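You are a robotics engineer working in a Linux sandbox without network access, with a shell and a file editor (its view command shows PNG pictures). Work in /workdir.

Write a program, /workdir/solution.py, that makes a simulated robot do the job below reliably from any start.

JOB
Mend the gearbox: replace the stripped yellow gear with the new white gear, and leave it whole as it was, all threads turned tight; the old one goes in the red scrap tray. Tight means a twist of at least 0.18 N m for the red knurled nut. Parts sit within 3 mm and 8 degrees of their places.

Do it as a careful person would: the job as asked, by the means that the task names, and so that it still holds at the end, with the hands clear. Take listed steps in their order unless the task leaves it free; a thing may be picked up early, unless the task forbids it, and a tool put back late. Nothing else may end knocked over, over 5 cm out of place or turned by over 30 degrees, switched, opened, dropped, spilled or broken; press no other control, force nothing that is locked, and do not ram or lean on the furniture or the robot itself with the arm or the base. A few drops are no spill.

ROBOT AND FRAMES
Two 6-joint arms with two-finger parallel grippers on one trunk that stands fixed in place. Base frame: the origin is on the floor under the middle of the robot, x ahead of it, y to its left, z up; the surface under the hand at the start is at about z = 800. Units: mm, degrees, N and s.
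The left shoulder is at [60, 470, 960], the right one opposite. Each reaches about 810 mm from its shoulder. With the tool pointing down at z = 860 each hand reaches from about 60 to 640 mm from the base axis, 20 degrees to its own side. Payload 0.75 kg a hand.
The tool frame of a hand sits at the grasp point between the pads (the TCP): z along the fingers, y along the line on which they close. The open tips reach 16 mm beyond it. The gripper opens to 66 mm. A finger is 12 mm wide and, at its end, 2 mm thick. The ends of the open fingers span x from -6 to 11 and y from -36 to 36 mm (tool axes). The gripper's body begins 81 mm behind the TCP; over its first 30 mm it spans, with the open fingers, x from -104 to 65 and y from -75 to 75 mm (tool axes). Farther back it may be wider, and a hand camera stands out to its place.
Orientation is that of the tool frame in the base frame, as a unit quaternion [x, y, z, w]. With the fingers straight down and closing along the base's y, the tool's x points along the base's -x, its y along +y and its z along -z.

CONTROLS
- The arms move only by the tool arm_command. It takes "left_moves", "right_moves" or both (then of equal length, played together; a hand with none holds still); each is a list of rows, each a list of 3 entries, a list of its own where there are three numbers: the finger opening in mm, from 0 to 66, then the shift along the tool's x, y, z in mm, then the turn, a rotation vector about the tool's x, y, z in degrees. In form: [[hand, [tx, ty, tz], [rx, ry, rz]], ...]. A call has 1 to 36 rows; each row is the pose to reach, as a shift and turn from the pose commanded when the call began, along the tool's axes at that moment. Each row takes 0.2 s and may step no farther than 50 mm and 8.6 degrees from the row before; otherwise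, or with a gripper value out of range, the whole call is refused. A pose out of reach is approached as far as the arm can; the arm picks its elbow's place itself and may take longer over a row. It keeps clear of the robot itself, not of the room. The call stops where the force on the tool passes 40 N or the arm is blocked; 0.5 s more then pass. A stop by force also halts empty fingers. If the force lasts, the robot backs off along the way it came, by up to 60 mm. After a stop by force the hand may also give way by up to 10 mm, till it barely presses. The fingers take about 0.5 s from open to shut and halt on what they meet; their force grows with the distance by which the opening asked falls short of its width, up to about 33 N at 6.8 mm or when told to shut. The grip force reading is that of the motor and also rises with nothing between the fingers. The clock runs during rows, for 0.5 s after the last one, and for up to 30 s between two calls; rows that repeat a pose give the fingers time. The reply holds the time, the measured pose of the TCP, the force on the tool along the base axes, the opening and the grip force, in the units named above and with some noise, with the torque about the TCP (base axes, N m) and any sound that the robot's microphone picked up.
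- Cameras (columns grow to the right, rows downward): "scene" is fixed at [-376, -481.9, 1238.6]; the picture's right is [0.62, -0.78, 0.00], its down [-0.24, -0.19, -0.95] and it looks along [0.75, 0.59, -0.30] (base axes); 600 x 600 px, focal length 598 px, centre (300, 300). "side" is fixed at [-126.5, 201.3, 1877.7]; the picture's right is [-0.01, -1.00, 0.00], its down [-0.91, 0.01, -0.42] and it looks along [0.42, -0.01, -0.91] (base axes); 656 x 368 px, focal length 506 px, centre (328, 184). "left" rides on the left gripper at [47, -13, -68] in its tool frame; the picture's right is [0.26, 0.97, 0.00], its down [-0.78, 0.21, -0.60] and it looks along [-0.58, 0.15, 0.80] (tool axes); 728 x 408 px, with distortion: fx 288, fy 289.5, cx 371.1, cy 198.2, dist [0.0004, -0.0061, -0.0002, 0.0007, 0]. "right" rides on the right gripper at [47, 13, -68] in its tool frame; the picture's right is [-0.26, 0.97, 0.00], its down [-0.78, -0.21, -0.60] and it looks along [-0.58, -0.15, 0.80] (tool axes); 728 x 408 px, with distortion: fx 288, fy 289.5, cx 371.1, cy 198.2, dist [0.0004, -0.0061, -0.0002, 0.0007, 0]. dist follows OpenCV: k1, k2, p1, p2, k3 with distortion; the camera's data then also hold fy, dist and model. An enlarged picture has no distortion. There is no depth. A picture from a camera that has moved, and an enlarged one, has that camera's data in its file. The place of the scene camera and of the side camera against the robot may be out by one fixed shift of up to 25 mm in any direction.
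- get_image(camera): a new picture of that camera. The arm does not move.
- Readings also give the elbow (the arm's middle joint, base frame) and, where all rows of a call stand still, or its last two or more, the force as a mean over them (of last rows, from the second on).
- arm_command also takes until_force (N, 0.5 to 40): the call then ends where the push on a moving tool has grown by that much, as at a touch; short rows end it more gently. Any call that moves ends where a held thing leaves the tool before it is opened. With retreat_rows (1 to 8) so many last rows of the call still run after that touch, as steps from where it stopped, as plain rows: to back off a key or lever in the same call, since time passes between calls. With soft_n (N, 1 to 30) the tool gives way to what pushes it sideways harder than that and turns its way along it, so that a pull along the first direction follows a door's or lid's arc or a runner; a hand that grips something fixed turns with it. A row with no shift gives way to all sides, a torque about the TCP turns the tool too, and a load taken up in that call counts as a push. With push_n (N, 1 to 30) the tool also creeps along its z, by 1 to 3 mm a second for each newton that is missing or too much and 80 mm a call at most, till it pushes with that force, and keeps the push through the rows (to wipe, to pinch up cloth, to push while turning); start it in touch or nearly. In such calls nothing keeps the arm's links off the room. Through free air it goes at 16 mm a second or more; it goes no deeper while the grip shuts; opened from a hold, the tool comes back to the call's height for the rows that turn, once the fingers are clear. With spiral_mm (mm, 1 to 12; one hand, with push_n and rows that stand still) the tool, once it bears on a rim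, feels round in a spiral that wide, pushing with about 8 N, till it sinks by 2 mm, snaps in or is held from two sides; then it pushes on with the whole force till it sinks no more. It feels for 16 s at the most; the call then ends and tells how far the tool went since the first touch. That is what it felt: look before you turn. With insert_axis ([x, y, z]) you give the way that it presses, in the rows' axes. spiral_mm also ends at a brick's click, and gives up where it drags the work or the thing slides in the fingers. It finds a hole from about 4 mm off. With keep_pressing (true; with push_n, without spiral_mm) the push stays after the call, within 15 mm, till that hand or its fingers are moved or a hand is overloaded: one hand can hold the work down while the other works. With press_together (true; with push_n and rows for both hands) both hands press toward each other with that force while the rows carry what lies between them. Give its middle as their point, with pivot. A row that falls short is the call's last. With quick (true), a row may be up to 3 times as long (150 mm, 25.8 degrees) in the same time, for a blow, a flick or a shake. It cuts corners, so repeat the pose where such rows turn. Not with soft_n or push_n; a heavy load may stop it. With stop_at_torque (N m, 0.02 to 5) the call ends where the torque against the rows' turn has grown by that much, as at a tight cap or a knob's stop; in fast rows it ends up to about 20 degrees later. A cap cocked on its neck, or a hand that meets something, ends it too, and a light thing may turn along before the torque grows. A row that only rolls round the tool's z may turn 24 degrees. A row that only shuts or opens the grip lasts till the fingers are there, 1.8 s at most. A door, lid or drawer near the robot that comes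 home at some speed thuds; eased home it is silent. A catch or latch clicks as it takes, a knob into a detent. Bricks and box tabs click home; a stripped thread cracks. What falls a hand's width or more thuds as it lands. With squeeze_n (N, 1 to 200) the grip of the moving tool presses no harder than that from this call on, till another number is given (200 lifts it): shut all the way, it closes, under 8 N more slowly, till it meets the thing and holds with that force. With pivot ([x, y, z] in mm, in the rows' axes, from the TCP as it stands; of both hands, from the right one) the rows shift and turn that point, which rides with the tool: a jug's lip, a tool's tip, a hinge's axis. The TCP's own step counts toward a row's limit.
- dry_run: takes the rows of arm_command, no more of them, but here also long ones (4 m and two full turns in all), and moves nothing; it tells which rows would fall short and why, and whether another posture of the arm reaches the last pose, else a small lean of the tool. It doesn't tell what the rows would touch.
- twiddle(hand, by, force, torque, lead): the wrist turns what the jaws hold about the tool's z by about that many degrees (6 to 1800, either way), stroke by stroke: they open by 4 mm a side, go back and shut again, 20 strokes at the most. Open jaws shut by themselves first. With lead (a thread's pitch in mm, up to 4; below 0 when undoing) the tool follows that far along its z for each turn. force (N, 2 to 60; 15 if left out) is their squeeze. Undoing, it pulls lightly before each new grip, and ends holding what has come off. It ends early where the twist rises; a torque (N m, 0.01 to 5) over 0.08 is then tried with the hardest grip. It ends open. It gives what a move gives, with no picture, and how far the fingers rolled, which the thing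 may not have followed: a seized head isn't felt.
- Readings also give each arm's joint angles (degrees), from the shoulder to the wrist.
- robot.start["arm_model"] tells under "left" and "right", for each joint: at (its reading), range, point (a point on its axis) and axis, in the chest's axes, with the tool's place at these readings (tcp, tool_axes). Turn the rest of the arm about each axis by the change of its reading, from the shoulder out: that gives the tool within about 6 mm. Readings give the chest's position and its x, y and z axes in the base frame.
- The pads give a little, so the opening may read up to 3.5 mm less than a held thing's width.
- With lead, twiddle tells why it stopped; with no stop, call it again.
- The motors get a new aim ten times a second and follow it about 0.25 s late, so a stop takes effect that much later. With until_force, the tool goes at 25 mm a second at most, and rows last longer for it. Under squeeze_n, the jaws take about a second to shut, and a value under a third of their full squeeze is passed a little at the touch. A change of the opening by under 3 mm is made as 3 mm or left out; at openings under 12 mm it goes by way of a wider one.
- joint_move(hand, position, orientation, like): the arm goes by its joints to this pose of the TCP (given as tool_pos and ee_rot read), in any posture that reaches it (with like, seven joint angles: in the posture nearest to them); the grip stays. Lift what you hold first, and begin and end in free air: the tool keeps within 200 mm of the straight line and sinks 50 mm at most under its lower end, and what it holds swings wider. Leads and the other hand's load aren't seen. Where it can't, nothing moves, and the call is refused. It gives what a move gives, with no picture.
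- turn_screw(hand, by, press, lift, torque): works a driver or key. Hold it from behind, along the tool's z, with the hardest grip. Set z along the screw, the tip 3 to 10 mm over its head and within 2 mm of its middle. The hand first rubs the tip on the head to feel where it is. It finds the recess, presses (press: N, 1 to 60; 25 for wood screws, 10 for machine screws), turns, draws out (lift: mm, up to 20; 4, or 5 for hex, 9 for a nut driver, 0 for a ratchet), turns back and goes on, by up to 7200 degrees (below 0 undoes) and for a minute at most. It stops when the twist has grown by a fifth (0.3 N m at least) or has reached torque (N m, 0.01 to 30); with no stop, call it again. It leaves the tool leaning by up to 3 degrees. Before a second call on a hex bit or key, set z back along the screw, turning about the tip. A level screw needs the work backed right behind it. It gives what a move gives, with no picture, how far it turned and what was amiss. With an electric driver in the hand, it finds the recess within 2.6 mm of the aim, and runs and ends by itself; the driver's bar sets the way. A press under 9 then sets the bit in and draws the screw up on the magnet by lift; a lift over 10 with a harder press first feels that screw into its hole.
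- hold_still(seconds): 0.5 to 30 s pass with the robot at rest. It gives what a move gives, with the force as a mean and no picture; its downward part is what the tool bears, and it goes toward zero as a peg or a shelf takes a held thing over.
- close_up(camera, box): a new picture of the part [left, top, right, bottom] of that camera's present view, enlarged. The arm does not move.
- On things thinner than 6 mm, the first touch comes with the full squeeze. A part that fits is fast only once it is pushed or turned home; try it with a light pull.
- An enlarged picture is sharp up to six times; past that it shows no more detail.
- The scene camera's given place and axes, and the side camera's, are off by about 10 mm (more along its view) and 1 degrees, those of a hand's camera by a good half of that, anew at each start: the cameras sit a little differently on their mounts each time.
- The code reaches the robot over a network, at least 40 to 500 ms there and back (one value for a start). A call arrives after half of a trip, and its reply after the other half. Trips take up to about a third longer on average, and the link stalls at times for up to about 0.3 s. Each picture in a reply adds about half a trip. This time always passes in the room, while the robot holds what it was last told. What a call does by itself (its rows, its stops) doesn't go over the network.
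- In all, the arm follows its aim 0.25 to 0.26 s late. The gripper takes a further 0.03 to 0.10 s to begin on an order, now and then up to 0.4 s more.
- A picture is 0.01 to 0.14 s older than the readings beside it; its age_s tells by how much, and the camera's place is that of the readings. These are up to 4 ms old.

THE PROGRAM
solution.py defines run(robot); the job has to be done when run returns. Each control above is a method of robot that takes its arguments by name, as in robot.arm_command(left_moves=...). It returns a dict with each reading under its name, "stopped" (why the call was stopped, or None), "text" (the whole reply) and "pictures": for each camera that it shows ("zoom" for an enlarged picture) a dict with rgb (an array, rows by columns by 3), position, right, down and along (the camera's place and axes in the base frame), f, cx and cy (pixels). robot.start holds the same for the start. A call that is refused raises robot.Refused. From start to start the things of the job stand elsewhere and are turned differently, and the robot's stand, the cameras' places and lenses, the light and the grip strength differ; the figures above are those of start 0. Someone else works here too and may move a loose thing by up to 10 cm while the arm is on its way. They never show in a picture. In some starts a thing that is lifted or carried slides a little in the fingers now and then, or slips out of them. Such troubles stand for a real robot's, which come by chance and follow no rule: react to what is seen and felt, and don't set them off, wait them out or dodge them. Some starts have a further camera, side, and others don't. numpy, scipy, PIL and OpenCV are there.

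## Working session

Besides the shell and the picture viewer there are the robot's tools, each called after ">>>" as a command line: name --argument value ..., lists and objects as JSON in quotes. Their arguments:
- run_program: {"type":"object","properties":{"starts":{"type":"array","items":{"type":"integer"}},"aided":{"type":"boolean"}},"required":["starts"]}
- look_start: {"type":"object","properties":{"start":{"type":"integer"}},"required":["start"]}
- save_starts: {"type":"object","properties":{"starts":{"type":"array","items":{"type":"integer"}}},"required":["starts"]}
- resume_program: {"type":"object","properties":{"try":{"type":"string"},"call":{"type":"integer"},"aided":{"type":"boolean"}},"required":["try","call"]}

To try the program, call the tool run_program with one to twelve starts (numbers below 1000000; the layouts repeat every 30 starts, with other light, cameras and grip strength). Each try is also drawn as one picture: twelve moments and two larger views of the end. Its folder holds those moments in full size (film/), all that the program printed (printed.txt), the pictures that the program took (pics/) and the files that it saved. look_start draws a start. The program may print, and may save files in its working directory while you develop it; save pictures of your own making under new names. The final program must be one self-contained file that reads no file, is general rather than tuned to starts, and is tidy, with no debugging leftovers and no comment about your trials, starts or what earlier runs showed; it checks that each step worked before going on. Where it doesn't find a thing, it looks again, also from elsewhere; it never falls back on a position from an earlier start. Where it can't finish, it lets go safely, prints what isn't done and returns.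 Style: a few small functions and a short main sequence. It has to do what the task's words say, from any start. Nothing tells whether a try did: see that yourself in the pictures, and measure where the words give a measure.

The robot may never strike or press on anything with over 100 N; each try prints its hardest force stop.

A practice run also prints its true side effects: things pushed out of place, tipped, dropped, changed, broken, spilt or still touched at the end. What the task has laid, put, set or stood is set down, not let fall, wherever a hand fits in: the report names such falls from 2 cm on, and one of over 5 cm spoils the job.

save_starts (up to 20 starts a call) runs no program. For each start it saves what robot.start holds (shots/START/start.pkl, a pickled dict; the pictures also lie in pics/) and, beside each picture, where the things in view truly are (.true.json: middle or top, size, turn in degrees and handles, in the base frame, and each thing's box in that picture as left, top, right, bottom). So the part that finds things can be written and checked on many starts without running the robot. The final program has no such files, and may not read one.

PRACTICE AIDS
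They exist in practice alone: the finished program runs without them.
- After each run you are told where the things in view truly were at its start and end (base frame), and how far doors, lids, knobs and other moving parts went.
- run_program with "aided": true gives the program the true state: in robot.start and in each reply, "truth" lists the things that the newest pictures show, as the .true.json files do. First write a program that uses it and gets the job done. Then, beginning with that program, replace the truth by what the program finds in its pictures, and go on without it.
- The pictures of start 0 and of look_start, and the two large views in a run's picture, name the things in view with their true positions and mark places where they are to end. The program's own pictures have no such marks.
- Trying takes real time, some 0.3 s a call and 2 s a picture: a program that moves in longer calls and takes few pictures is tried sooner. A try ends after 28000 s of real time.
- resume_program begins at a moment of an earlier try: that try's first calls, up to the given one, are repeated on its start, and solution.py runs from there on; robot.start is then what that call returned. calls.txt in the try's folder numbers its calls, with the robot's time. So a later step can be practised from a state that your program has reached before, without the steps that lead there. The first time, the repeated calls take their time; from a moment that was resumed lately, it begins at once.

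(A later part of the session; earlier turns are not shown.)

>>> run_program --starts '[2010,2012,2014,2017,2020,2023,2025,2030,2032,2034,2035,2039]' --aided false

```text
start 2010: the program ran to its end; ended at 805 s after 356 calls; force stops 0; side effects: none; picture: runs/038_start2010/film.png
truly, at the start (base frame, mm): gearbox housing middle [392.0, -71.0, 854.0], turned -102.0 degrees; black gear middle [398.0, -41.0, 853.0], turned -102.0 degrees; white gear middle [316.0, 196.0, 818.0], turned 83.0 degrees; blue gear middle [386.0, -100.0, 871.0], turned -102.0 degrees; bridge bar middle [392.0, -71.0, 886.0], turned -102.0 degrees; red knurled nut middle [392.0, -71.0, 898.0], turned -102.0 degrees; stripped yellow gear middle [392.0, -71.0, 862.0], turned -102.0 degrees; scrap top [390.0, -239.0, 813.0], turned -90.0 degrees; red scrap tray middle [390.0, -239.0, 820.0], turned -90.0 degrees; plywood work board middle [372.0, 1.0, 804.0], turned -90.0 degrees; super glue tube middle [599.0, -298.0, 805.0], turned 118.0 degrees; black cross connector middle [628.0, -162.0, 810.0], turned -74.0 degrees; super glue tube cap middle [626.0, -284.0, 806.0], turned 118.0 degrees; blue motor shaft middle [640.0, 114.0, 835.0], turned to 0.0 degrees (shut 0.0, open 360.0); blue turntable motor middle [657.0, 127.0, 817.0], turned 38.0 degrees; big cardboard offcut middle [595.0, 319.0, 802.0], turned -88.0 degrees
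truly, at the end (base frame, mm): gearbox housing middle [393.0, -71.0, 854.0], turned -102.0 degrees; black gear middle [399.0, -41.0, 853.0], turned -102.0 degrees; white gear middle [393.0, -70.0, 862.0], turned 169.0 degrees; blue gear middle [387.0, -100.0, 871.0], turned -162.0 degrees; bridge bar middle [393.0, -71.0, 886.0], turned -102.0 degrees; red knurled nut middle [393.0, -71.0, 898.0], turned -104.0 degrees; stripped yellow gear middle [399.0, -244.0, 822.0], turned 134.0 degrees; scrap top [390.0, -239.0, 813.0], turned -90.0 degrees; gearbox leaflet middle [371.0, 542.0, 933.0], turned -88.0 degrees; red scrap tray middle [390.0, -239.0, 820.0], turned -90.0 degrees
truly, parts that move: blue motor shaft turns from 0 (shut) to 360 (open) degrees: 0 at the start, 0 to 0 on the way, 0 at the end
done: find the parts
done: undo the nut
done: put the nut aside
done: put the bar aside
done: put the blue gear aside
done: scrap the yellow gear
done: fit the white gear
done: refit the blue gear
done: refit the bar
done: put the nut on
done: tighten the nut

start 2012: the program ran to its end; ended at 849 s after 357 calls; force stops 0; side effects: none; picture: runs/038_start2012/film.png
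truly, at the start (base frame, mm): gearbox housing middle [361.0, -99.0, 854.0], turned -82.0 degrees; black gear middle [357.0, -70.0, 853.0], turned -82.0 degrees; white gear middle [309.0, 131.0, 818.0], turned 42.0 degrees; blue gear middle [365.0, -129.0, 871.0], turned -82.0 degrees; bridge bar middle [361.0, -99.0, 886.0], turned -82.0 degrees; red knurled nut middle [361.0, -99.0, 898.0], turned -82.0 degrees; stripped yellow gear middle [361.0, -99.0, 862.0], turned -82.0 degrees; scrap top [359.0, -337.0, 813.0], turned -88.0 degrees; plywood work board middle [330.0, -97.0, 804.0], turned -88.0 degrees; blue motor shaft middle [590.0, 64.0, 835.0], turned to 0.0 degrees (shut 0.0, open 360.0); red scrap tray middle [359.0, -337.0, 820.0], turned -88.0 degrees; blue turntable motor middle [607.0, 77.0, 817.0], turned 38.0 degrees; big cardboard offcut middle [545.0, 269.0, 802.0], turned -88.0 degrees; cardboard disc middle [649.0, -49.0, 804.0], turned -90.0 degrees; black cross connector middle [578.0, -212.0, 810.0], turned -74.0 degrees; super glue tube middle [549.0, -348.0, 805.0], turned 118.0 degrees
truly, at the end (base frame, mm): gearbox housing middle [361.0, -99.0, 854.0], turned -82.0 degrees; black gear middle [357.0, -69.0, 853.0], turned -82.0 degrees; white gear middle [361.0, -99.0, 862.0], turned 128.0 degrees; blue gear middle [365.0, -128.0, 871.0], turned -82.0 degrees; bridge bar middle [361.0, -99.0, 886.0], turned -82.0 degrees; red knurled nut middle [361.0, -99.0, 898.0], turned -65.0 degrees; stripped yellow gear middle [362.0, -338.0, 822.0], turned -132.0 degrees; scrap top [364.0, -339.0, 813.0], turned -88.0 degrees; gearbox leaflet middle [323.0, 488.0, 933.0], turned -88.0 degrees; red scrap tray middle [364.0, -339.0, 820.0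], turned -88.0 degrees; big cardboard offcut middle [545.0, 269.0, 802.0], turned -88.0 degrees; plywood work board middle [330.0, -97.0, 804.0], turned -88.0 degrees; super glue tube middle [549.0, -348.0, 805.0], turned 118.0 degrees
truly, parts that move: blue motor shaft turns from 0 (shut) to 360 (open) degrees: 0 at the start, 0 to 0 on the way, 0 at the end; right turn button turns from 0 (shut) to 90 (open) degrees: -0 at the start, -0 to -0 on the way, -0 at the end
done: find the parts
done: undo the nut
done: put the nut aside
done: put the bar aside
done: put the blue gear aside
done: scrap the yellow gear
done: fit the white gear
done: refit the blue gear
done: refit the bar
done: put the nut on
done: tighten the nut

start 2014: the program ran to its end; ended at 909 s after 371 calls; force stops 0; side effects: none; picture: runs/038_start2014/film.png
truly, at the start (base frame, mm): gearbox housing middle [465.0, -139.0, 854.0], turned -91.0 degrees; black gear middle [466.0, -109.0, 853.0], turned -91.0 degrees; white gear middle [432.0, 29.0, 818.0], turned -15.0 degrees; blue gear middle [465.0, -169.0, 871.0], turned -91.0 degrees; bridge bar middle [465.0, -139.0, 886.0], turned -91.0 degrees; red knurled nut middle [465.0, -139.0, 898.0], turned -91.0 degrees; stripped yellow gear middle [465.0, -139.0, 862.0], turned -91.0 degrees; scrap top [452.0, -357.0, 813.0], turned -88.0 degrees; plywood work board middle [426.0, -118.0, 804.0], turned -88.0 degrees; red scrap tray middle [452.0, -357.0, 820.0], turned -88.0 degrees; super glue tube middle [649.0, -348.0, 805.0], turned 118.0 degrees; black cross connector middle [678.0, -212.0, 810.0], turned -74.0 degrees; super glue tube cap middle [676.0, -334.0, 806.0], turned 118.0 degrees
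truly, at the end (base frame, mm): gearbox housing middle [465.0, -138.0, 854.0], turned -91.0 degrees; black gear middle [466.0, -108.0, 853.0], turned -91.0 degrees; white gear middle [465.0, -138.0, 862.0], turned -1.0 degrees; blue gear middle [465.0, -168.0, 871.0], turned -161.0 degrees; bridge bar middle [465.0, -139.0, 886.0], turned -91.0 degrees; red knurled nut middle [465.0, -138.0, 898.0], turned 117.0 degrees; stripped yellow gear middle [454.0, -356.0, 822.0], turned -131.0 degrees; scrap top [452.0, -357.0, 813.0], turned -88.0 degrees; gearbox leaflet middle [428.0, 504.0, 933.0], turned -93.0 degrees; red scrap tray middle [452.0, -357.0, 820.0], turned -88.0 degrees
truly, parts that move: blue motor shaft turns from 0 (shut) to 360 (open) degrees: 0 at the start, 0 to 0 on the way, 0 at the end
done: find the parts
done: undo the nut
done: put the nut aside
done: put the bar aside
done: put the blue gear aside
done: scrap the yellow gear
done: fit the white gear
done: refit the blue gear
done: refit the bar
done: put the nut on
done: tighten the nut

start 2017: the program ran to its end; ended at 906 s after 374 calls; force stops 0; side effects: none; picture: runs/038_start2017/film.png
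truly, at the start (base frame, mm): gearbox housing middle [333.0, -7.0, 854.0], turned -101.0 degrees; black gear middle [339.0, 23.0, 853.0], turned -101.0 degrees; white gear middle [252.0, 159.0, 818.0], turned -112.0 degrees; blue gear middle [328.0, -36.0, 871.0], turned -101.0 degrees; bridge bar middle [333.0, -7.0, 886.0], turned -101.0 degrees; red knurled nut middle [333.0, -7.0, 898.0], turned -101.0 degrees; stripped yellow gear middle [333.0, -7.0, 862.0], turned -101.0 degrees; scrap top [339.0, -186.0, 813.0], turned -90.0 degrees; red scrap tray middle [339.0, -186.0, 820.0], turned -90.0 degrees; plywood work board middle [320.0, 54.0, 804.0], turned -90.0 degrees; blue motor shaft middle [590.0, 164.0, 835.0], turned to 0.0 degrees (shut 0.0, open 360.0); super glue tube middle [549.0, -248.0, 805.0], turned 118.0 degrees; black cross connector middle [578.0, -112.0, 810.0], turned -74.0 degrees; super glue tube cap middle [576.0, -234.0, 806.0], turned 118.0 degrees; blue turntable motor middle [607.0, 178.0, 817.0], turned 38.0 degrees; big cardboard offcut middle [545.0, 369.0, 802.0], turned -88.0 degrees
truly, at the end (base frame, mm): gearbox housing middle [334.0, -6.0, 854.0], turned -101.0 degrees; black gear middle [340.0, 23.0, 853.0], turned -101.0 degrees; white gear middle [334.0, -6.0, 862.0], turned -42.0 degrees; blue gear middle [328.0, -36.0, 871.0], turned -101.0 degrees; bridge bar middle [334.0, -6.0, 886.0], turned -102.0 degrees; red knurled nut middle [334.0, -6.0, 898.0], turned -172.0 degrees; stripped yellow gear middle [348.0, -189.0, 822.0], turned 163.0 degrees; scrap top [339.0, -186.0, 813.0], turned -90.0 degrees; gearbox leaflet middle [336.0, 596.0, 933.0], turned -86.0 degrees; red scrap tray middle [339.0, -186.0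, 820.0], turned -90.0 degrees; big cardboard offcut middle [545.0, 369.0, 802.0], turned -88.0 degrees; small cardboard offcut middle [542.0, -509.0, 802.0], turned 1.0 degrees
truly, parts that move: blue motor shaft turns from 0 (shut) to 360 (open) degrees: 0 at the start, 0 to 0 on the way, 0 at the end; right turn button turns from 0 (shut) to 90 (open) degrees: -0 at the start, -0 to -0 on the way, -0 at the end; glue stick in the gun slides from 0 (shut) to 72 (open) mm: 0 at the start, 0 to 0 on the way, 0 at the end
done: find the parts
done: undo the nut
done: put the nut aside
done: put the bar aside
done: put the blue gear aside
done: scrap the yellow gear
done: fit the white gear
done: refit the blue gear
done: refit the bar
done: put the nut on
done: tighten the nut

start 2020: the program ran to its end; ended at 908 s after 366 calls; force stops 0; side effects: none; picture: runs/038_start2020/film.png
truly, at the start (base frame, mm): gearbox housing middle [402.0, 65.0, 854.0], turned -103.0 degrees; black gear middle [409.0, 94.0, 853.0], turned -103.0 degrees; white gear middle [322.0, 257.0, 818.0], turned 33.0 degrees; blue gear middle [396.0, 35.0, 871.0], turned -103.0 degrees; bridge bar middle [402.0, 65.0, 886.0], turned -103.0 degrees; red knurled nut middle [402.0, 65.0, 898.0], turned -103.0 degrees; stripped yellow gear middle [402.0, 65.0, 862.0], turned -103.0 degrees; scrap top [404.0, -183.0, 813.0], turned -90.0 degrees; red scrap tray middle [404.0, -183.0, 820.0], turned -90.0 degrees; plywood work board middle [383.0, 57.0, 804.0], turned -90.0 degrees; big cardboard offcut middle [595.0, 369.0, 802.0], turned -88.0 degrees; blue motor shaft middle [640.0, 164.0, 835.0], turned to 0.0 degrees (shut 0.0, open 360.0); gearbox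 leaflet middle [379.0, 608.0, 933.0], turned -90.0 degrees; blue turntable motor middle [657.0, 177.0, 817.0], turned 38.0 degrees; black cross connector middle [628.0, -112.0, 810.0], turned -74.0 degrees; super glue tube middle [599.0, -248.0, 805.0], turned 118.0 degrees
truly, at the end (base frame, mm): gearbox housing middle [403.0, 64.0, 854.0], turned -103.0 degrees; black gear middle [410.0, 93.0, 853.0], turned -103.0 degrees; white gear middle [403.0, 64.0, 862.0], turned -132.0 degrees; blue gear middle [396.0, 35.0, 871.0], turned -102.0 degrees; bridge bar middle [403.0, 64.0, 886.0], turned -103.0 degrees; red knurled nut middle [403.0, 64.0, 898.0], turned 168.0 degrees; stripped yellow gear middle [408.0, -181.0, 822.0], turned -72.0 degrees; scrap top [404.0, -183.0, 813.0], turned -90.0 degrees; gearbox leaflet middle [379.0, 608.0, 933.0], turned -90.0 degrees; red scrap tray middle [404.0, -183.0, 820.0], turned -90.0 degrees
truly, parts that move: blue motor shaft turns from 0 (shut) to 360 (open) degrees: 0 at the start, 0 to 0 on the way, 0 at the end; right turn button turns from 0 (shut) to 90 (open) degrees: -0 at the start, -0 to -0 on the way, -0 at the end
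done: find the parts
done: undo the nut
done: put the nut aside
done: put the bar aside
done: put the blue gear aside
done: scrap the yellow gear
done: fit the white gear
done: refit the blue gear
done: refit the bar
done: put the nut on
done: tighten the nut

start 2023: the program ran to its end; ended at 959 s after 349 calls; force stops 0; side effects: none; picture: runs/038_start2023/film.png
truly, at the start (base frame, mm): gearbox housing middle [372.0, 151.0, 854.0], turned -81.0 degrees; black gear middle [367.0, 181.0, 853.0], turned -81.0 degrees; white gear middle [275.0, 154.0, 818.0], turned -125.0 degrees; blue gear middle [377.0, 121.0, 871.0], turned -81.0 degrees; bridge bar middle [372.0, 151.0, 886.0], turned -81.0 degrees; red knurled nut middle [372.0, 151.0, 898.0], turned -81.0 degrees; stripped yellow gear middle [372.0, 151.0, 862.0], turned -81.0 degrees; scrap top [362.0, -80.0, 813.0], turned -89.0 degrees; red scrap tray middle [362.0, -80.0, 820.0], turned -89.0 degrees; super glue tube middle [549.0, -148.0, 805.0], turned 118.0 degrees; plywood work board middle [337.0, 159.0, 804.0], turned -89.0 degrees; black cross connector middle [578.0, -12.0, 810.0], turned -74.0 degrees; super glue tube cap middle [576.0, -134.0, 806.0], turned 118.0 degrees; pencil middle [575.0, -275.0, 804.0], turned -76.0 degrees; middle black plastic scrap middle [685.0, -138.0, 801.0], turned -115.0 degrees; cardboard disc middle [649.0, 151.0, 804.0], turned -90.0 degrees
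truly, at the end (base frame, mm): gearbox housing middle [373.0, 151.0, 854.0], turned -81.0 degrees; black gear middle [368.0, 180.0, 853.0], turned -81.0 degrees; white gear middle [373.0, 151.0, 862.0], turned 129.0 degrees; blue gear middle [378.0, 121.0, 871.0], turned -71.0 degrees; bridge bar middle [373.0, 150.0, 886.0], turned -81.0 degrees; red knurled nut middle [373.0, 151.0, 898.0], turned -69.0 degrees; stripped yellow gear middle [365.0, -81.0, 822.0], turned 107.0 degrees; scrap top [362.0, -80.0, 813.0], turned -89.0 degrees; plywood work board middle [338.0, 159.0, 804.0], turned -89.0 degrees; gearbox leaflet middle [343.0, 707.0, 933.0], turned -91.0 degrees; small cardboard offcut middle [541.0, -409.0, 802.0], turned 1.0 degrees; big cardboard offcut middle [545.0, 469.0, 802.0], turned -88.0 degrees
truly, parts that move: blue motor shaft turns from 0 (shut) to 360 (open) degrees: 0 at the start, 0 to 0 on the way, 0 at the end
done: find the parts
done: undo the nut
done: put the nut aside
done: put the bar aside
done: put the blue gear aside
done: scrap the yellow gear
done: fit the white gear
done: refit the blue gear
done: refit the bar
done: put the nut on
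done: tighten the nut

start 2025: the program ran to its end; ended at 833 s after 341 calls; force stops 0; side effects: none; picture: runs/038_start2025/film.png
truly, at the start (base frame, mm): gearbox housing middle [336.0, 135.0, 854.0], turned -94.0 degrees; black gear middle [338.0, 165.0, 853.0], turned -94.0 degrees; white gear middle [434.0, 131.0, 818.0], turned 151.0 degrees; blue gear middle [334.0, 105.0, 871.0], turned -94.0 degrees; bridge bar middle [336.0, 135.0, 886.0], turned -94.0 degrees; red knurled nut middle [336.0, 135.0, 898.0], turned -94.0 degrees; stripped yellow gear middle [336.0, 135.0, 862.0], turned -94.0 degrees; scrap top [362.0, -100.0, 813.0], turned -90.0 degrees; red scrap tray middle [362.0, -100.0, 820.0], turned -90.0 degrees; plywood work board middle [342.0, 140.0, 804.0], turned -90.0 degrees; super glue tube middle [549.0, -148.0, 805.0], turned 118.0 degrees; black cross connector middle [578.0, -12.0, 810.0], turned -74.0 degrees; super glue tube cap middle [576.0, -134.0, 806.0], turned 118.0 degrees; pencil middle [575.0, -275.0, 804.0], turned -76.0 degrees; middle black plastic scrap middle [685.0, -138.0, 801.0], turned -115.0 degrees; cardboard disc middle [649.0, 151.0, 804.0], turned -90.0 degrees
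truly, at the end (base frame, mm): gearbox housing middle [335.0, 137.0, 854.0], turned -94.0 degrees; black gear middle [336.0, 167.0, 853.0], turned -94.0 degrees; white gear middle [335.0, 137.0, 862.0], turned -124.0 degrees; blue gear middle [333.0, 106.0, 871.0], turned -94.0 degrees; bridge bar middle [334.0, 137.0, 886.0], turned -94.0 degrees; red knurled nut middle [335.0, 137.0, 898.0], turned 120.0 degrees; stripped yellow gear middle [367.0, -101.0, 822.0], turned 107.0 degrees; scrap top [366.0, -100.0, 813.0], turned -90.0 degrees; gearbox leaflet middle [329.0, 693.0, 933.0], turned -86.0 degrees; plywood work board middle [342.0, 141.0, 804.0], turned -90.0 degrees; small cardboard offcut middle [541.0, -409.0, 802.0], turned 1.0 degrees; red scrap tray middle [366.0, -100.0, 820.0], turned -90.0 degrees; big cardboard offcut middle [545.0, 469.0, 802.0], turned -88.0 degrees
truly, parts that move: blue motor shaft turns from 0 (shut) to 360 (open) degrees: 0 at the start, 0 to 0 on the way, 0 at the end; right turn button turns from 0 (shut) to 90 (open) degrees: -0 at the start, -0 to -0 on the way, -0 at the end
done: find the parts
done: undo the nut
done: put the nut aside
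done: put the bar aside
done: put the blue gear aside
done: scrap the yellow gear
done: fit the white gear
done: refit the blue gear
done: refit the bar
done: put the nut on
done: tighten the nut

start 2030: the program ran to its end; ended at 893 s after 401 calls; force stops 0; side effects: none; picture: runs/038_start2030/film.png
truly, at the start (base frame, mm): gearbox housing middle [391.0, 4.0, 854.0], turned -95.0 degrees; black gear middle [394.0, 33.0, 853.0], turned -95.0 degrees; white gear middle [415.0, 146.0, 818.0], turned -98.0 degrees; blue gear middle [389.0, -26.0, 871.0], turned -95.0 degrees; bridge bar middle [391.0, 4.0, 886.0], turned -95.0 degrees; red knurled nut middle [391.0, 4.0, 898.0], turned -95.0 degrees; stripped yellow gear middle [391.0, 4.0, 862.0], turned -95.0 degrees; scrap top [404.0, -190.0, 813.0], turned -89.0 degrees; red scrap tray middle [404.0, -190.0, 820.0], turned -89.0 degrees; plywood work board middle [380.0, 49.0, 804.0], turned -89.0 degrees; super glue tube middle [599.0, -248.0, 805.0], turned 118.0 degrees; super glue tube cap middle [626.0, -234.0, 806.0], turned 118.0 degrees; black cross connector middle [628.0, -112.0, 810.0], turned -74.0 degrees; pencil middle [625.0, -375.0, 804.0], turned -76.0 degrees; middle black plastic scrap middle [735.0, -238.0, 801.0], turned -115.0 degrees; small cardboard offcut middle [592.0, -509.0, 802.0], turned 1.0 degrees
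truly, at the end (base frame, mm): gearbox housing middle [390.0, 4.0, 854.0], turned -94.0 degrees; black gear middle [392.0, 34.0, 853.0], turned -94.0 degrees; white gear middle [390.0, 5.0, 862.0], turned -123.0 degrees; blue gear middle [388.0, -25.0, 871.0], turned -93.0 degrees; bridge bar middle [390.0, 4.0, 886.0], turned -93.0 degrees; red knurled nut middle [390.0, 4.0, 898.0], turned -23.0 degrees; stripped yellow gear middle [410.0, -191.0, 822.0], turned 165.0 degrees; scrap top [404.0, -190.0, 813.0], turned -89.0 degrees; gearbox leaflet middle [390.0, 602.0, 933.0], turned -88.0 degrees; red scrap tray middle [404.0, -190.0, 820.0], turned -89.0 degrees
truly, parts that move: blue motor shaft turns from 0 (shut) to 360 (open) degrees: 0 at the start, 0 to 0 on the way, 0 at the end; multimeter dial turns from -48 (shut) to 48 (open) degrees: -48 at the start, -48 to -48 on the way, -48 at the end
done: find the parts
done: undo the nut
done: put the nut aside
done: put the bar aside
done: put the blue gear aside
done: scrap the yellow gear
done: fit the white gear
done: refit the blue gear
done: refit the bar
done: put the nut on
done: tighten the nut

start 2032: the program ran to its end; ended at 773 s after 351 calls; force stops 0; side effects: none; picture: runs/038_start2032/film.png
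truly, at the start (base frame, mm): gearbox housing middle [343.0, -88.0, 854.0], turned -78.0 degrees; black gear middle [337.0, -59.0, 853.0], turned -78.0 degrees; white gear middle [302.0, 179.0, 818.0], turned -39.0 degrees; blue gear middle [349.0, -117.0, 871.0], turned -78.0 degrees; bridge bar middle [343.0, -88.0, 886.0], turned -78.0 degrees; red knurled nut middle [343.0, -88.0, 898.0], turned -78.0 degrees; stripped yellow gear middle [343.0, -88.0, 862.0], turned -78.0 degrees; scrap top [469.0, -94.0, 813.0], turned 91.0 degrees; plywood work board middle [374.0, -29.0, 804.0], turned -89.0 degrees; red scrap tray middle [469.0, -94.0, 820.0], turned 91.0 degrees; blue motor shaft middle [640.0, 114.0, 835.0], turned to 0.0 degrees (shut 0.0, open 360.0); big cardboard offcut middle [595.0, 319.0, 802.0], turned -88.0 degrees; blue turntable motor middle [657.0, 127.0, 817.0], turned 38.0 degrees; super glue tube middle [599.0, -298.0, 805.0], turned 118.0 degrees; black cross connector middle [628.0, -162.0, 810.0], turned -74.0 degrees; super glue tube cap middle [626.0, -284.0, 806.0], turned 118.0 degrees
truly, at the end (base frame, mm): gearbox housing middle [344.0, -87.0, 854.0], turned -78.0 degrees; black gear middle [338.0, -57.0, 853.0], turned -78.0 degrees; white gear middle [345.0, -87.0, 862.0], turned 132.0 degrees; blue gear middle [351.0, -116.0, 871.0], turned -78.0 degrees; bridge bar middle [345.0, -86.0, 886.0], turned -78.0 degrees; red knurled nut middle [344.0, -87.0, 898.0], turned -77.0 degrees; stripped yellow gear middle [472.0, -92.0, 822.0], turned -133.0 degrees; scrap top [469.0, -94.0, 813.0], turned 91.0 degrees; gearbox leaflet middle [383.0, 523.0, 933.0], turned -88.0 degrees
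truly, parts that move: blue motor shaft turns from 0 (shut) to 360 (open) degrees: 0 at the start, 0 to 0 on the way, 0 at the end
done: find the parts
done: undo the nut
done: put the nut aside
done: put the bar aside
done: put the blue gear aside
done: scrap the yellow gear
done: fit the white gear
done: refit the blue gear
done: refit the bar
done: put the nut on
done: tighten the nut

start 2034: the program ran to its end; ended at 1009 s after 372 calls; force stops 0; side effects: none; picture: runs/038_start2034/film.png
truly, at the start (base frame, mm): gearbox housing middle [390.0, -92.0, 854.0], turned -90.0 degrees; black gear middle [390.0, -62.0, 853.0], turned -90.0 degrees; white gear middle [416.0, 199.0, 818.0], turned -178.0 degrees; blue gear middle [390.0, -122.0, 871.0], turned -90.0 degrees; bridge bar middle [390.0, -92.0, 886.0], turned -90.0 degrees; red knurled nut middle [390.0, -92.0, 898.0], turned -90.0 degrees; stripped yellow gear middle [390.0, -92.0, 862.0], turned -90.0 degrees; scrap top [442.0, -245.0, 813.0], turned -91.0 degrees; plywood work board middle [428.0, -4.0, 804.0], turned -91.0 degrees; red scrap tray middle [442.0, -245.0, 820.0], turned -91.0 degrees; blue motor shaft middle [690.0, 164.0, 835.0], turned to 0.0 degrees (shut 0.0, open 360.0); black cross connector middle [678.0, -112.0, 810.0], turned -74.0 degrees; blue turntable motor middle [707.0, 178.0, 817.0], turned 38.0 degrees; super glue tube middle [649.0, -248.0, 805.0], turned 118.0 degrees
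truly, at the end (base frame, mm): gearbox housing middle [390.0, -93.0, 854.0], turned -90.0 degrees; black gear middle [389.0, -63.0, 853.0], turned -90.0 degrees; white gear middle [389.0, -93.0, 862.0], turned -180.0 degrees; blue gear middle [389.0, -123.0, 871.0], turned -90.0 degrees; bridge bar middle [389.0, -92.0, 886.0], turned -90.0 degrees; red knurled nut middle [390.0, -93.0, 898.0], turned -91.0 degrees; stripped yellow gear middle [445.0, -242.0, 822.0], turned -136.0 degrees; scrap top [442.0, -244.0, 813.0], turned -91.0 degrees; gearbox leaflet middle [433.0, 601.0, 933.0], turned -90.0 degrees; red scrap tray middle [442.0, -244.0, 820.0], turned -91.0 degrees
truly, parts that move: blue motor shaft turns from 0 (shut) to 360 (open) degrees: 0 at the start, 0 to 0 on the way, 0 at the end
done: find the parts
done: undo the nut
done: put the nut aside
done: put the bar aside
done: put the blue gear aside
done: scrap the yellow gear
done: fit the white gear
done: refit the blue gear
done: refit the bar
done: put the nut on
done: tighten the nut

start 2035: the program ran to its end; ended at 901 s after 378 calls; force stops 0; side effects: none; picture: runs/038_start2035/film.png
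truly, at the start (base frame, mm): gearbox housing middle [367.0, -2.0, 854.0], turned -108.0 degrees; black gear middle [377.0, 27.0, 853.0], turned -108.0 degrees; white gear middle [380.0, 232.0, 818.0], turned -86.0 degrees; blue gear middle [358.0, -30.0, 871.0], turned -108.0 degrees; bridge bar middle [367.0, -2.0, 886.0], turned -108.0 degrees; red knurled nut middle [367.0, -2.0, 898.0], turned -108.0 degrees; stripped yellow gear middle [367.0, -2.0, 862.0], turned -108.0 degrees; scrap top [411.0, -230.0, 813.0], turned -88.0 degrees; red scrap tray middle [411.0, -230.0, 820.0], turned -88.0 degrees; plywood work board middle [384.0, 9.0, 804.0], turned -88.0 degrees; black cross connector middle [628.0, -162.0, 810.0], turned -74.0 degrees; super glue tube middle [599.0, -298.0, 805.0], turned 118.0 degrees; super glue tube cap middle [626.0, -284.0, 806.0], turned 118.0 degrees; blue motor shaft middle [640.0, 114.0, 835.0], turned to 0.0 degrees (shut 0.0, open 360.0); cardboard disc middle [699.0, 1.0, 804.0], turned -90.0 degrees
truly, at the end (base frame, mm): gearbox housing middle [368.0, -1.0, 854.0], turned -109.0 degrees; black gear middle [377.0, 27.0, 853.0], turned -109.0 degrees; white gear middle [368.0, -1.0, 862.0], turned 72.0 degrees; blue gear middle [358.0, -30.0, 871.0], turned -108.0 degrees; bridge bar middle [367.0, -1.0, 886.0], turned -109.0 degrees; red knurled nut middle [368.0, -1.0, 898.0], turned -151.0 degrees; stripped yellow gear middle [416.0, -231.0, 822.0], turned -130.0 degrees; scrap top [416.0, -233.0, 813.0], turned -89.0 degrees; gearbox leaflet middle [392.0, 545.0, 933.0], turned -89.0 degrees; red scrap tray middle [416.0, -233.0, 820.0], turned -89.0 degrees
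truly, parts that move: blue motor shaft turns from 0 (shut) to 360 (open) degrees: 0 at the start, 0 to 0 on the way, 0 at the end; right turn button turns from 0 (shut) to 90 (open) degrees: -0 at the start, -0 to -0 on the way, -0 at the end
done: find the parts
done: undo the nut
done: put the nut aside
done: put the bar aside
done: put the blue gear aside
done: scrap the yellow gear
done: fit the white gear
done: refit the blue gear
done: refit the bar
done: put the nut on
done: tighten the nut

start 2039: the program ran to its end; ended at 827 s after 359 calls; force stops 0; side effects: none; picture: runs/038_start2039/film.png
truly, at the start (base frame, mm): gearbox housing middle [317.0, -34.0, 854.0], turned -92.0 degrees; black gear middle [319.0, -4.0, 853.0], turned -92.0 degrees; white gear middle [423.0, 11.0, 818.0], turned -90.0 degrees; blue gear middle [316.0, -64.0, 871.0], turned -92.0 degrees; bridge bar middle [317.0, -34.0, 886.0], turned -92.0 degrees; red knurled nut middle [317.0, -34.0, 898.0], turned -92.0 degrees; stripped yellow gear middle [317.0, -34.0, 862.0], turned -92.0 degrees; scrap top [358.0, -206.0, 813.0], turned -90.0 degrees; plywood work board middle [338.0, 34.0, 804.0], turned -90.0 degrees; red scrap tray middle [358.0, -206.0, 820.0], turned -90.0 degrees; super glue tube middle [549.0, -248.0, 805.0], turned 118.0 degrees; super glue tube cap middle [576.0, -234.0, 806.0], turned 118.0 degrees; pencil middle [575.0, -375.0, 804.0], turned -76.0 degrees; blue motor shaft middle [590.0, 164.0, 835.0], turned to 0.0 degrees (shut 0.0, open 360.0); black cross connector middle [578.0, -112.0, 810.0], turned -74.0 degrees; blue turntable motor middle [607.0, 177.0, 817.0], turned 38.0 degrees
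truly, at the end (base frame, mm): gearbox housing middle [318.0, -33.0, 854.0], turned -93.0 degrees; black gear middle [319.0, -3.0, 853.0], turned -93.0 degrees; white gear middle [317.0, -33.0, 862.0], turned -123.0 degrees; blue gear middle [316.0, -63.0, 871.0], turned -83.0 degrees; bridge bar middle [317.0, -33.0, 886.0], turned -93.0 degrees; red knurled nut middle [318.0, -33.0, 898.0], turned -94.0 degrees; stripped yellow gear middle [359.0, -206.0, 822.0], turned -137.0 degrees; scrap top [358.0, -206.0, 813.0], turned -90.0 degrees; gearbox leaflet middle [340.0, 592.0, 933.0], turned -87.0 degrees; red scrap tray middle [358.0, -206.0, 820.0], turned -90.0 degrees; big cardboard offcut middle [545.0, 369.0, 802.0], turned -88.0 degrees; small cardboard offcut middle [541.0, -509.0, 802.0], turned 1.0 degrees
truly, parts that move: blue motor shaft turns from 0 (shut) to 360 (open) degrees: 0 at the start, 0 to 0 on the way, 0 at the end
done: find the parts
done: undo the nut
done: put the nut aside
done: put the bar aside
done: put the blue gear aside
done: scrap the yellow gear
done: fit the white gear
done: refit the blue gear
done: refit the bar
done: put the nut on
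done: tighten the nut
```

```bash
cd /workdir; ls runs/038_start2010 | head; for d in runs/038_*; do echo "== $d: $(wc -l < $d/calls.txt) lines; left-tool: $(grep -ci 'held thing left\|left the tool\|slid\|slip' $d/calls.txt); thud: $(grep -ci 'thud' $d/calls.txt); crack: $(grep -ci 'crack' $d/calls.txt)"; done; tail -25 runs/038_start2010/calls.txt | cut -c1-260
```

```text
calls.txt
film
film.png
pics
printed.txt
solution.py
== runs/038_start2010: 356 lines; left-tool: 0; thud: 0; crack: 0
== runs/038_start2012: 357 lines; left-tool: 0; thud: 0; crack: 0
== runs/038_start2014: 371 lines; left-tool: 0; thud: 0; crack: 0
== runs/038_start2017: 374 lines; left-tool: 0; thud: 0; crack: 0
== runs/038_start2020: 366 lines; left-tool: 0; thud: 0; crack: 0
== runs/038_start2023: 349 lines; left-tool: 0; thud: 0; crack: 0
== runs/038_start2025: 341 lines; left-tool: 0; thud: 0; crack: 0
== runs/038_start2030: 401 lines; left-tool: 0; thud: 0; crack: 0
== runs/038_start2032: 351 lines; left-tool: 0; thud: 0; crack: 0
== runs/038_start2034: 372 lines; left-tool: 0; thud: 0; crack: 0
== runs/038_start2035: 378 lines; left-tool: 0; thud: 0; crack: 0
== runs/038_start2039: 359 lines; left-tool: 0; thud: 0; crack: 0
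332 753.0 s arm_command
333 754.2 s arm_command
334 757.9 s arm_command
335 758.0 s get_image
336 758.1 s close_up
337 759.5 s arm_command
338 770.0 s arm_command
339 771.2 s arm_command
340 774.9 s arm_command
341 775.0 s get_image
342 775.0 s close_up
343 777.1 s arm_command
344 778.8 s arm_command
345 780.0 s arm_command
346 787.1 s arm_command
347 788.5 s arm_command
348 789.8 s arm_command
349 791.1 s arm_command
350 792.5 s arm_command
351 793.6 s arm_command
352 795.8 s arm_command
353 795.9 s get_image
354 796.9 s close_up
355 800.4 s arm_command
356 804.7 s arm_command
```

View /workdir/runs/038_start2030/film.png

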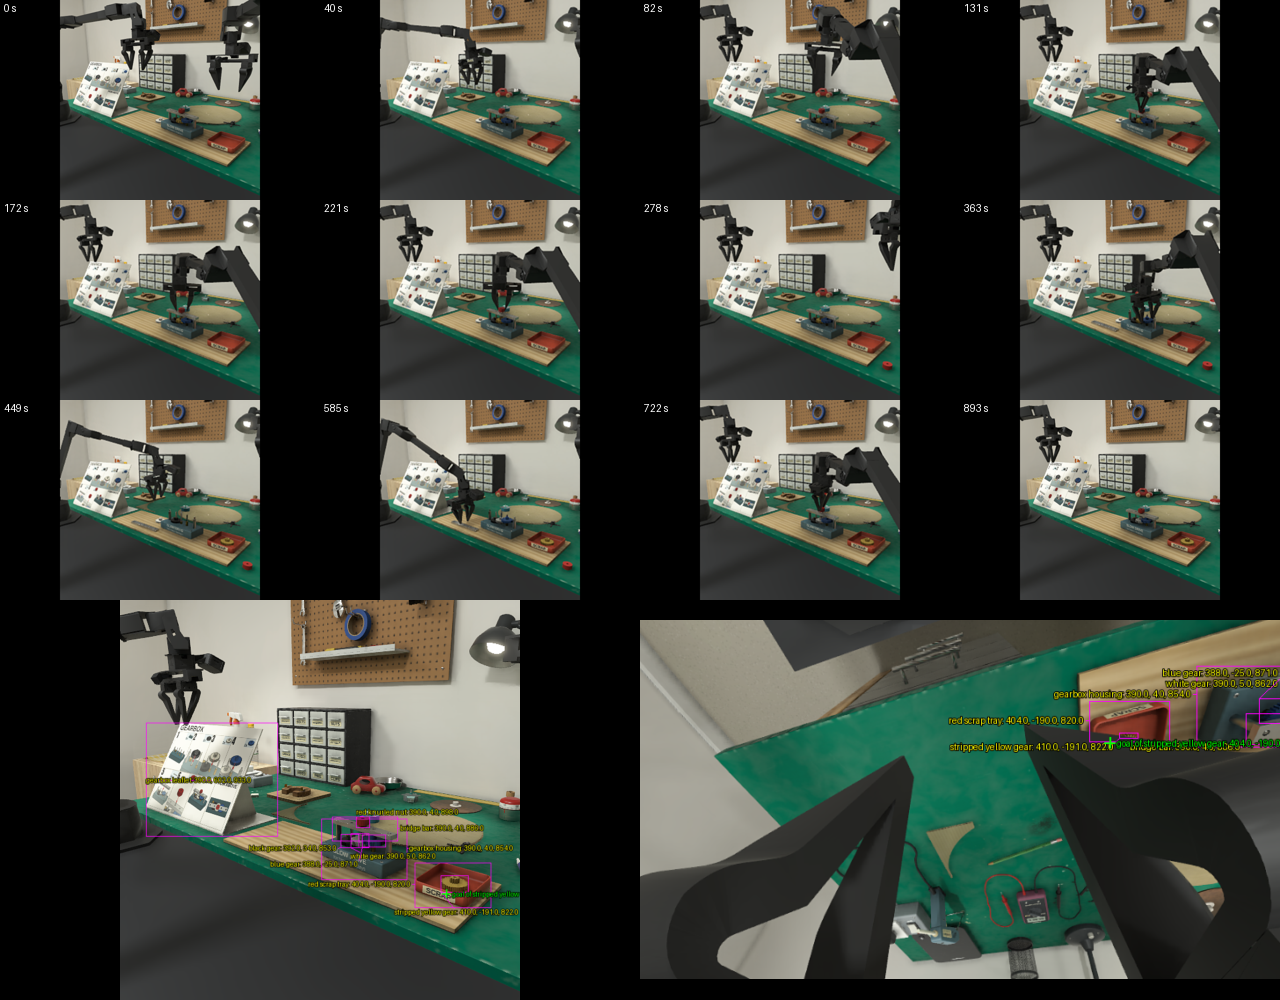

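```bash
cd /workdir; grep -n "def tighten" -A40 solution.py; grep -n "def run" -B45 -A30 solution.py
```

```text
1256:def tighten(bench):
1257-    """Run the nut down till it bears, then turn on in small steps; tells whether it is down and tight."""
1258-    if 'nut' not in bench.mounted:
1259-        persist(bench, carry, 'nut', 'seat')
1260-    arm = hand_on_nut(bench)
1261-    friction, best = np.mean(list(arm.twists(3))), [0, 0]
1262-    count = int(NUT_RISE / NUT_LEAD * 360 / STROKE + 4)
1263-    if not all(turn_nut(bench, arm, STROKE, 9, stop_at_torque=0.12) for _ in range(count)):
1264-        for k, twist in enumerate(arm.twists(9)):
1265-            best = sorted(best + [twist - friction])[1:]
1266-            if np.mean(best) > TIGHT + 0.008 * (9 - k):     # the margin shrinks, lest the housing be turned along
1267-                break
1268-    arm.grip(45)
1269-    return np.mean(best) > TIGHT and check_mounted(bench, arm, 'nut', arm.tool) < 1.7
1270-
1271-
1272-# ---------------------------------------------------------------- the job
1273-
1274-def let_go(bench):
1275-    """Set down what is still held and take the hands away."""
1276-    for action in (lambda: bench.holder() and persist(bench, carry, bench.holder().load, 'ground'),
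1277-                   *[arm.rest for arm in bench.arms]):
1278-        try:
1279-            action()
1280-        except (Stuck, Missing, bench.arms[0].robot.Refused) as error:
1281-            print('could not clear away:', error)
1282-
1283-
1284-def run(robot):
1285-    bench = Bench(robot)
1286-    steps = [('find the parts', survey), ('undo the nut', unscrew),
1287-             ('put the nut aside', carry, 'nut', 'ground'), ('put the bar aside', carry, 'bar', 'ground'),
1288-             ('put the blue gear aside', carry, 'blue', 'ground'), ('scrap the yellow gear', carry, 'yellow', 'tray'),
1289-             ('fit the white gear', carry, 'white', 'seat'), ('refit the blue gear', carry, 'blue', 'seat'),
1290-             ('refit the bar', carry, 'bar', 'seat'), ('put the nut on', carry, 'nut', 'seat'), ('tighten the nut', tighten)]
1291-    for k, (text, *step) in enumerate(steps):
1292-        try:
1293-            persist(bench, *step)
1294-            print('done:', text)
1295-        except (Stuck, robot.Refused) as error:
1296-            print(f'stopped: {error}. Not done:', '; '.join(text for text, *_ in steps[k:]))
1239-    return False
1240-
1241-
1242-def unscrew(bench):
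1243-    """Break the nut loose and run it off; the last stroke spans the thread's end and keeps its grip."""
1244-    if 'nut' not in bench.mounted:
1245-        return True
1246-    arm = hand_on_nut(bench)
1247-    angle = max(NUT_RISE - bench.height('nut'), 0) / NUT_LEAD * 360 + STROKE / 2 - 25
1248-    count = int(np.ceil(angle / STROKE))
1249-    turn_nut(bench, arm, -25, 5)
1250-    if all(turn_nut(bench, arm, -angle / count, 23, stop_at_torque=0.17) for _ in range(count)):
1251-        return lift_nut(bench, arm)
1252-    arm.grip(40)
1253-    return False
1254-
1255-
1256-def tighten(bench):
1257-    """Run the nut down till it bears, then turn on in small steps; tells whether it is down and tight."""
1258-    if 'nut' not in bench.mounted:
1259-        persist(bench, carry, 'nut', 'seat')
1260-    arm = hand_on_nut(bench)
1261-    friction, best = np.mean(list(arm.twists(3))), [0, 0]
1262-    count = int(NUT_RISE / NUT_LEAD * 360 / STROKE + 4)
1263-    if not all(turn_nut(bench, arm, STROKE, 9, stop_at_torque=0.12) for _ in range(count)):
1264-        for k, twist in enumerate(arm.twists(9)):
1265-            best = sorted(best + [twist - friction])[1:]
1266-            if np.mean(best) > TIGHT + 0.008 * (9 - k):     # the margin shrinks, lest the housing be turned along
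1267-                break
1268-    arm.grip(45)
1269-    return np.mean(best) > TIGHT and check_mounted(bench, arm, 'nut', arm.tool) < 1.7
1270-
1271-
1272-# ---------------------------------------------------------------- the job
1273-
1274-def let_go(bench):
1275-    """Set down what is still held and take the hands away."""
1276-    for action in (lambda: bench.holder() and persist(bench, carry, bench.holder().load, 'ground'),
1277-                   *[arm.rest for arm in bench.arms]):
1278-        try:
1279-            action()
1280-        except (Stuck, Missing, bench.arms[0].robot.Refused) as error:
1281-            print('could not clear away:', error)
1282-
1283-
1284:def run(robot):
1285-    bench = Bench(robot)
1286-    steps = [('find the parts', survey), ('undo the nut', unscrew),
1287-             ('put the nut aside', carry, 'nut', 'ground'), ('put the bar aside', carry, 'bar', 'ground'),
1288-             ('put the blue gear aside', carry, 'blue', 'ground'), ('scrap the yellow gear', carry, 'yellow', 'tray'),
1289-             ('fit the white gear', carry, 'white', 'seat'), ('refit the blue gear', carry, 'blue', 'seat'),
1290-             ('refit the bar', carry, 'bar', 'seat'), ('put the nut on', carry, 'nut', 'seat'), ('tighten the nut', tighten)]
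1291-    for k, (text, *step) in enumerate(steps):
1292-        try:
1293-            persist(bench, *step)
1294-            print('done:', text)
1295-        except (Stuck, robot.Refused) as error:
1296-            print(f'stopped: {error}. Not done:', '; '.join(text for text, *_ in steps[k:]))
1297-            break
1298-    let_go(bench)
```

```bash
cd /workdir; echo "--- 035 (known slip-outs)"; for d in runs/035_*; do echo "$d: $(grep -ci 'held thing left' $d/calls.txt)"; done; echo "--- kinds of remarks in 038"; cat runs/038_*/calls.txt | sed -E 's/^[0-9]+ [0-9.]+ s //; s/[0-9.]+/N/g' | sort | uniq -c | sort -rn | cut -c1-220; echo; for d in runs/038_*; do cmp -s $d/solution.py solution.py && echo -n "same "; done; echo; grep -n "^TIGHT\|TIGHT =" solution.py; ls runs/038_start2034/pics | tail -4; ls runs/038_start2034/film
```

```text
--- 035 (known slip-outs)
runs/035_start1001: 0
runs/035_start1008: 0
runs/035_start1014: 0
runs/035_start1016: 0
runs/035_start1017: 0
runs/035_start1019: 0
runs/035_start1021: 0
runs/035_start1023: 0
runs/035_start1024: 0
runs/035_start1027: 0
runs/035_start1029: 0
runs/035_start1033: 0
--- kinds of remarks in 038
   3150 arm_command
    723 get_image
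    502 close_up

same same same same same same same same same same same same 
1176:TIGHT = 0.24        # N m: the twist asked for, with a margin for the reading's noise
416_right.json
416_right.png
417_zoom.json
417_zoom.png
00_0s.png
01_38s.png
02_68s.png
03_137s.png
04_176s.png
05_229s.png
06_294s.png
07_372s.png
08_480s.png
09_662s.png
10_819s.png
11_1009s.png
```

```bash
cd /workdir; python3 - <<'E'
import glob, os
from PIL import Image, ImageDraw
tiles=[]
for d in sorted(glob.glob('runs/038_*')):
    z=sorted(p for p in glob.glob(d+'/pics/*.png') if 'zoom' in p)
    im=Image.open(z[-1]).convert('RGB'); im.thumbnail((320,320))
    t=Image.new('RGB',(320,320)); t.paste(im,(0,0)); ImageDraw.Draw(t).text((4,4),d[-4:],fill=(255,255,0)); tiles.append(t)
s=Image.new('RGB',(1280,960))
for k,t in enumerate(tiles): s.paste(t,(k%4*320,k//4*320))
s.save('view/final_038.png')
E
```

```text
(no output)
```

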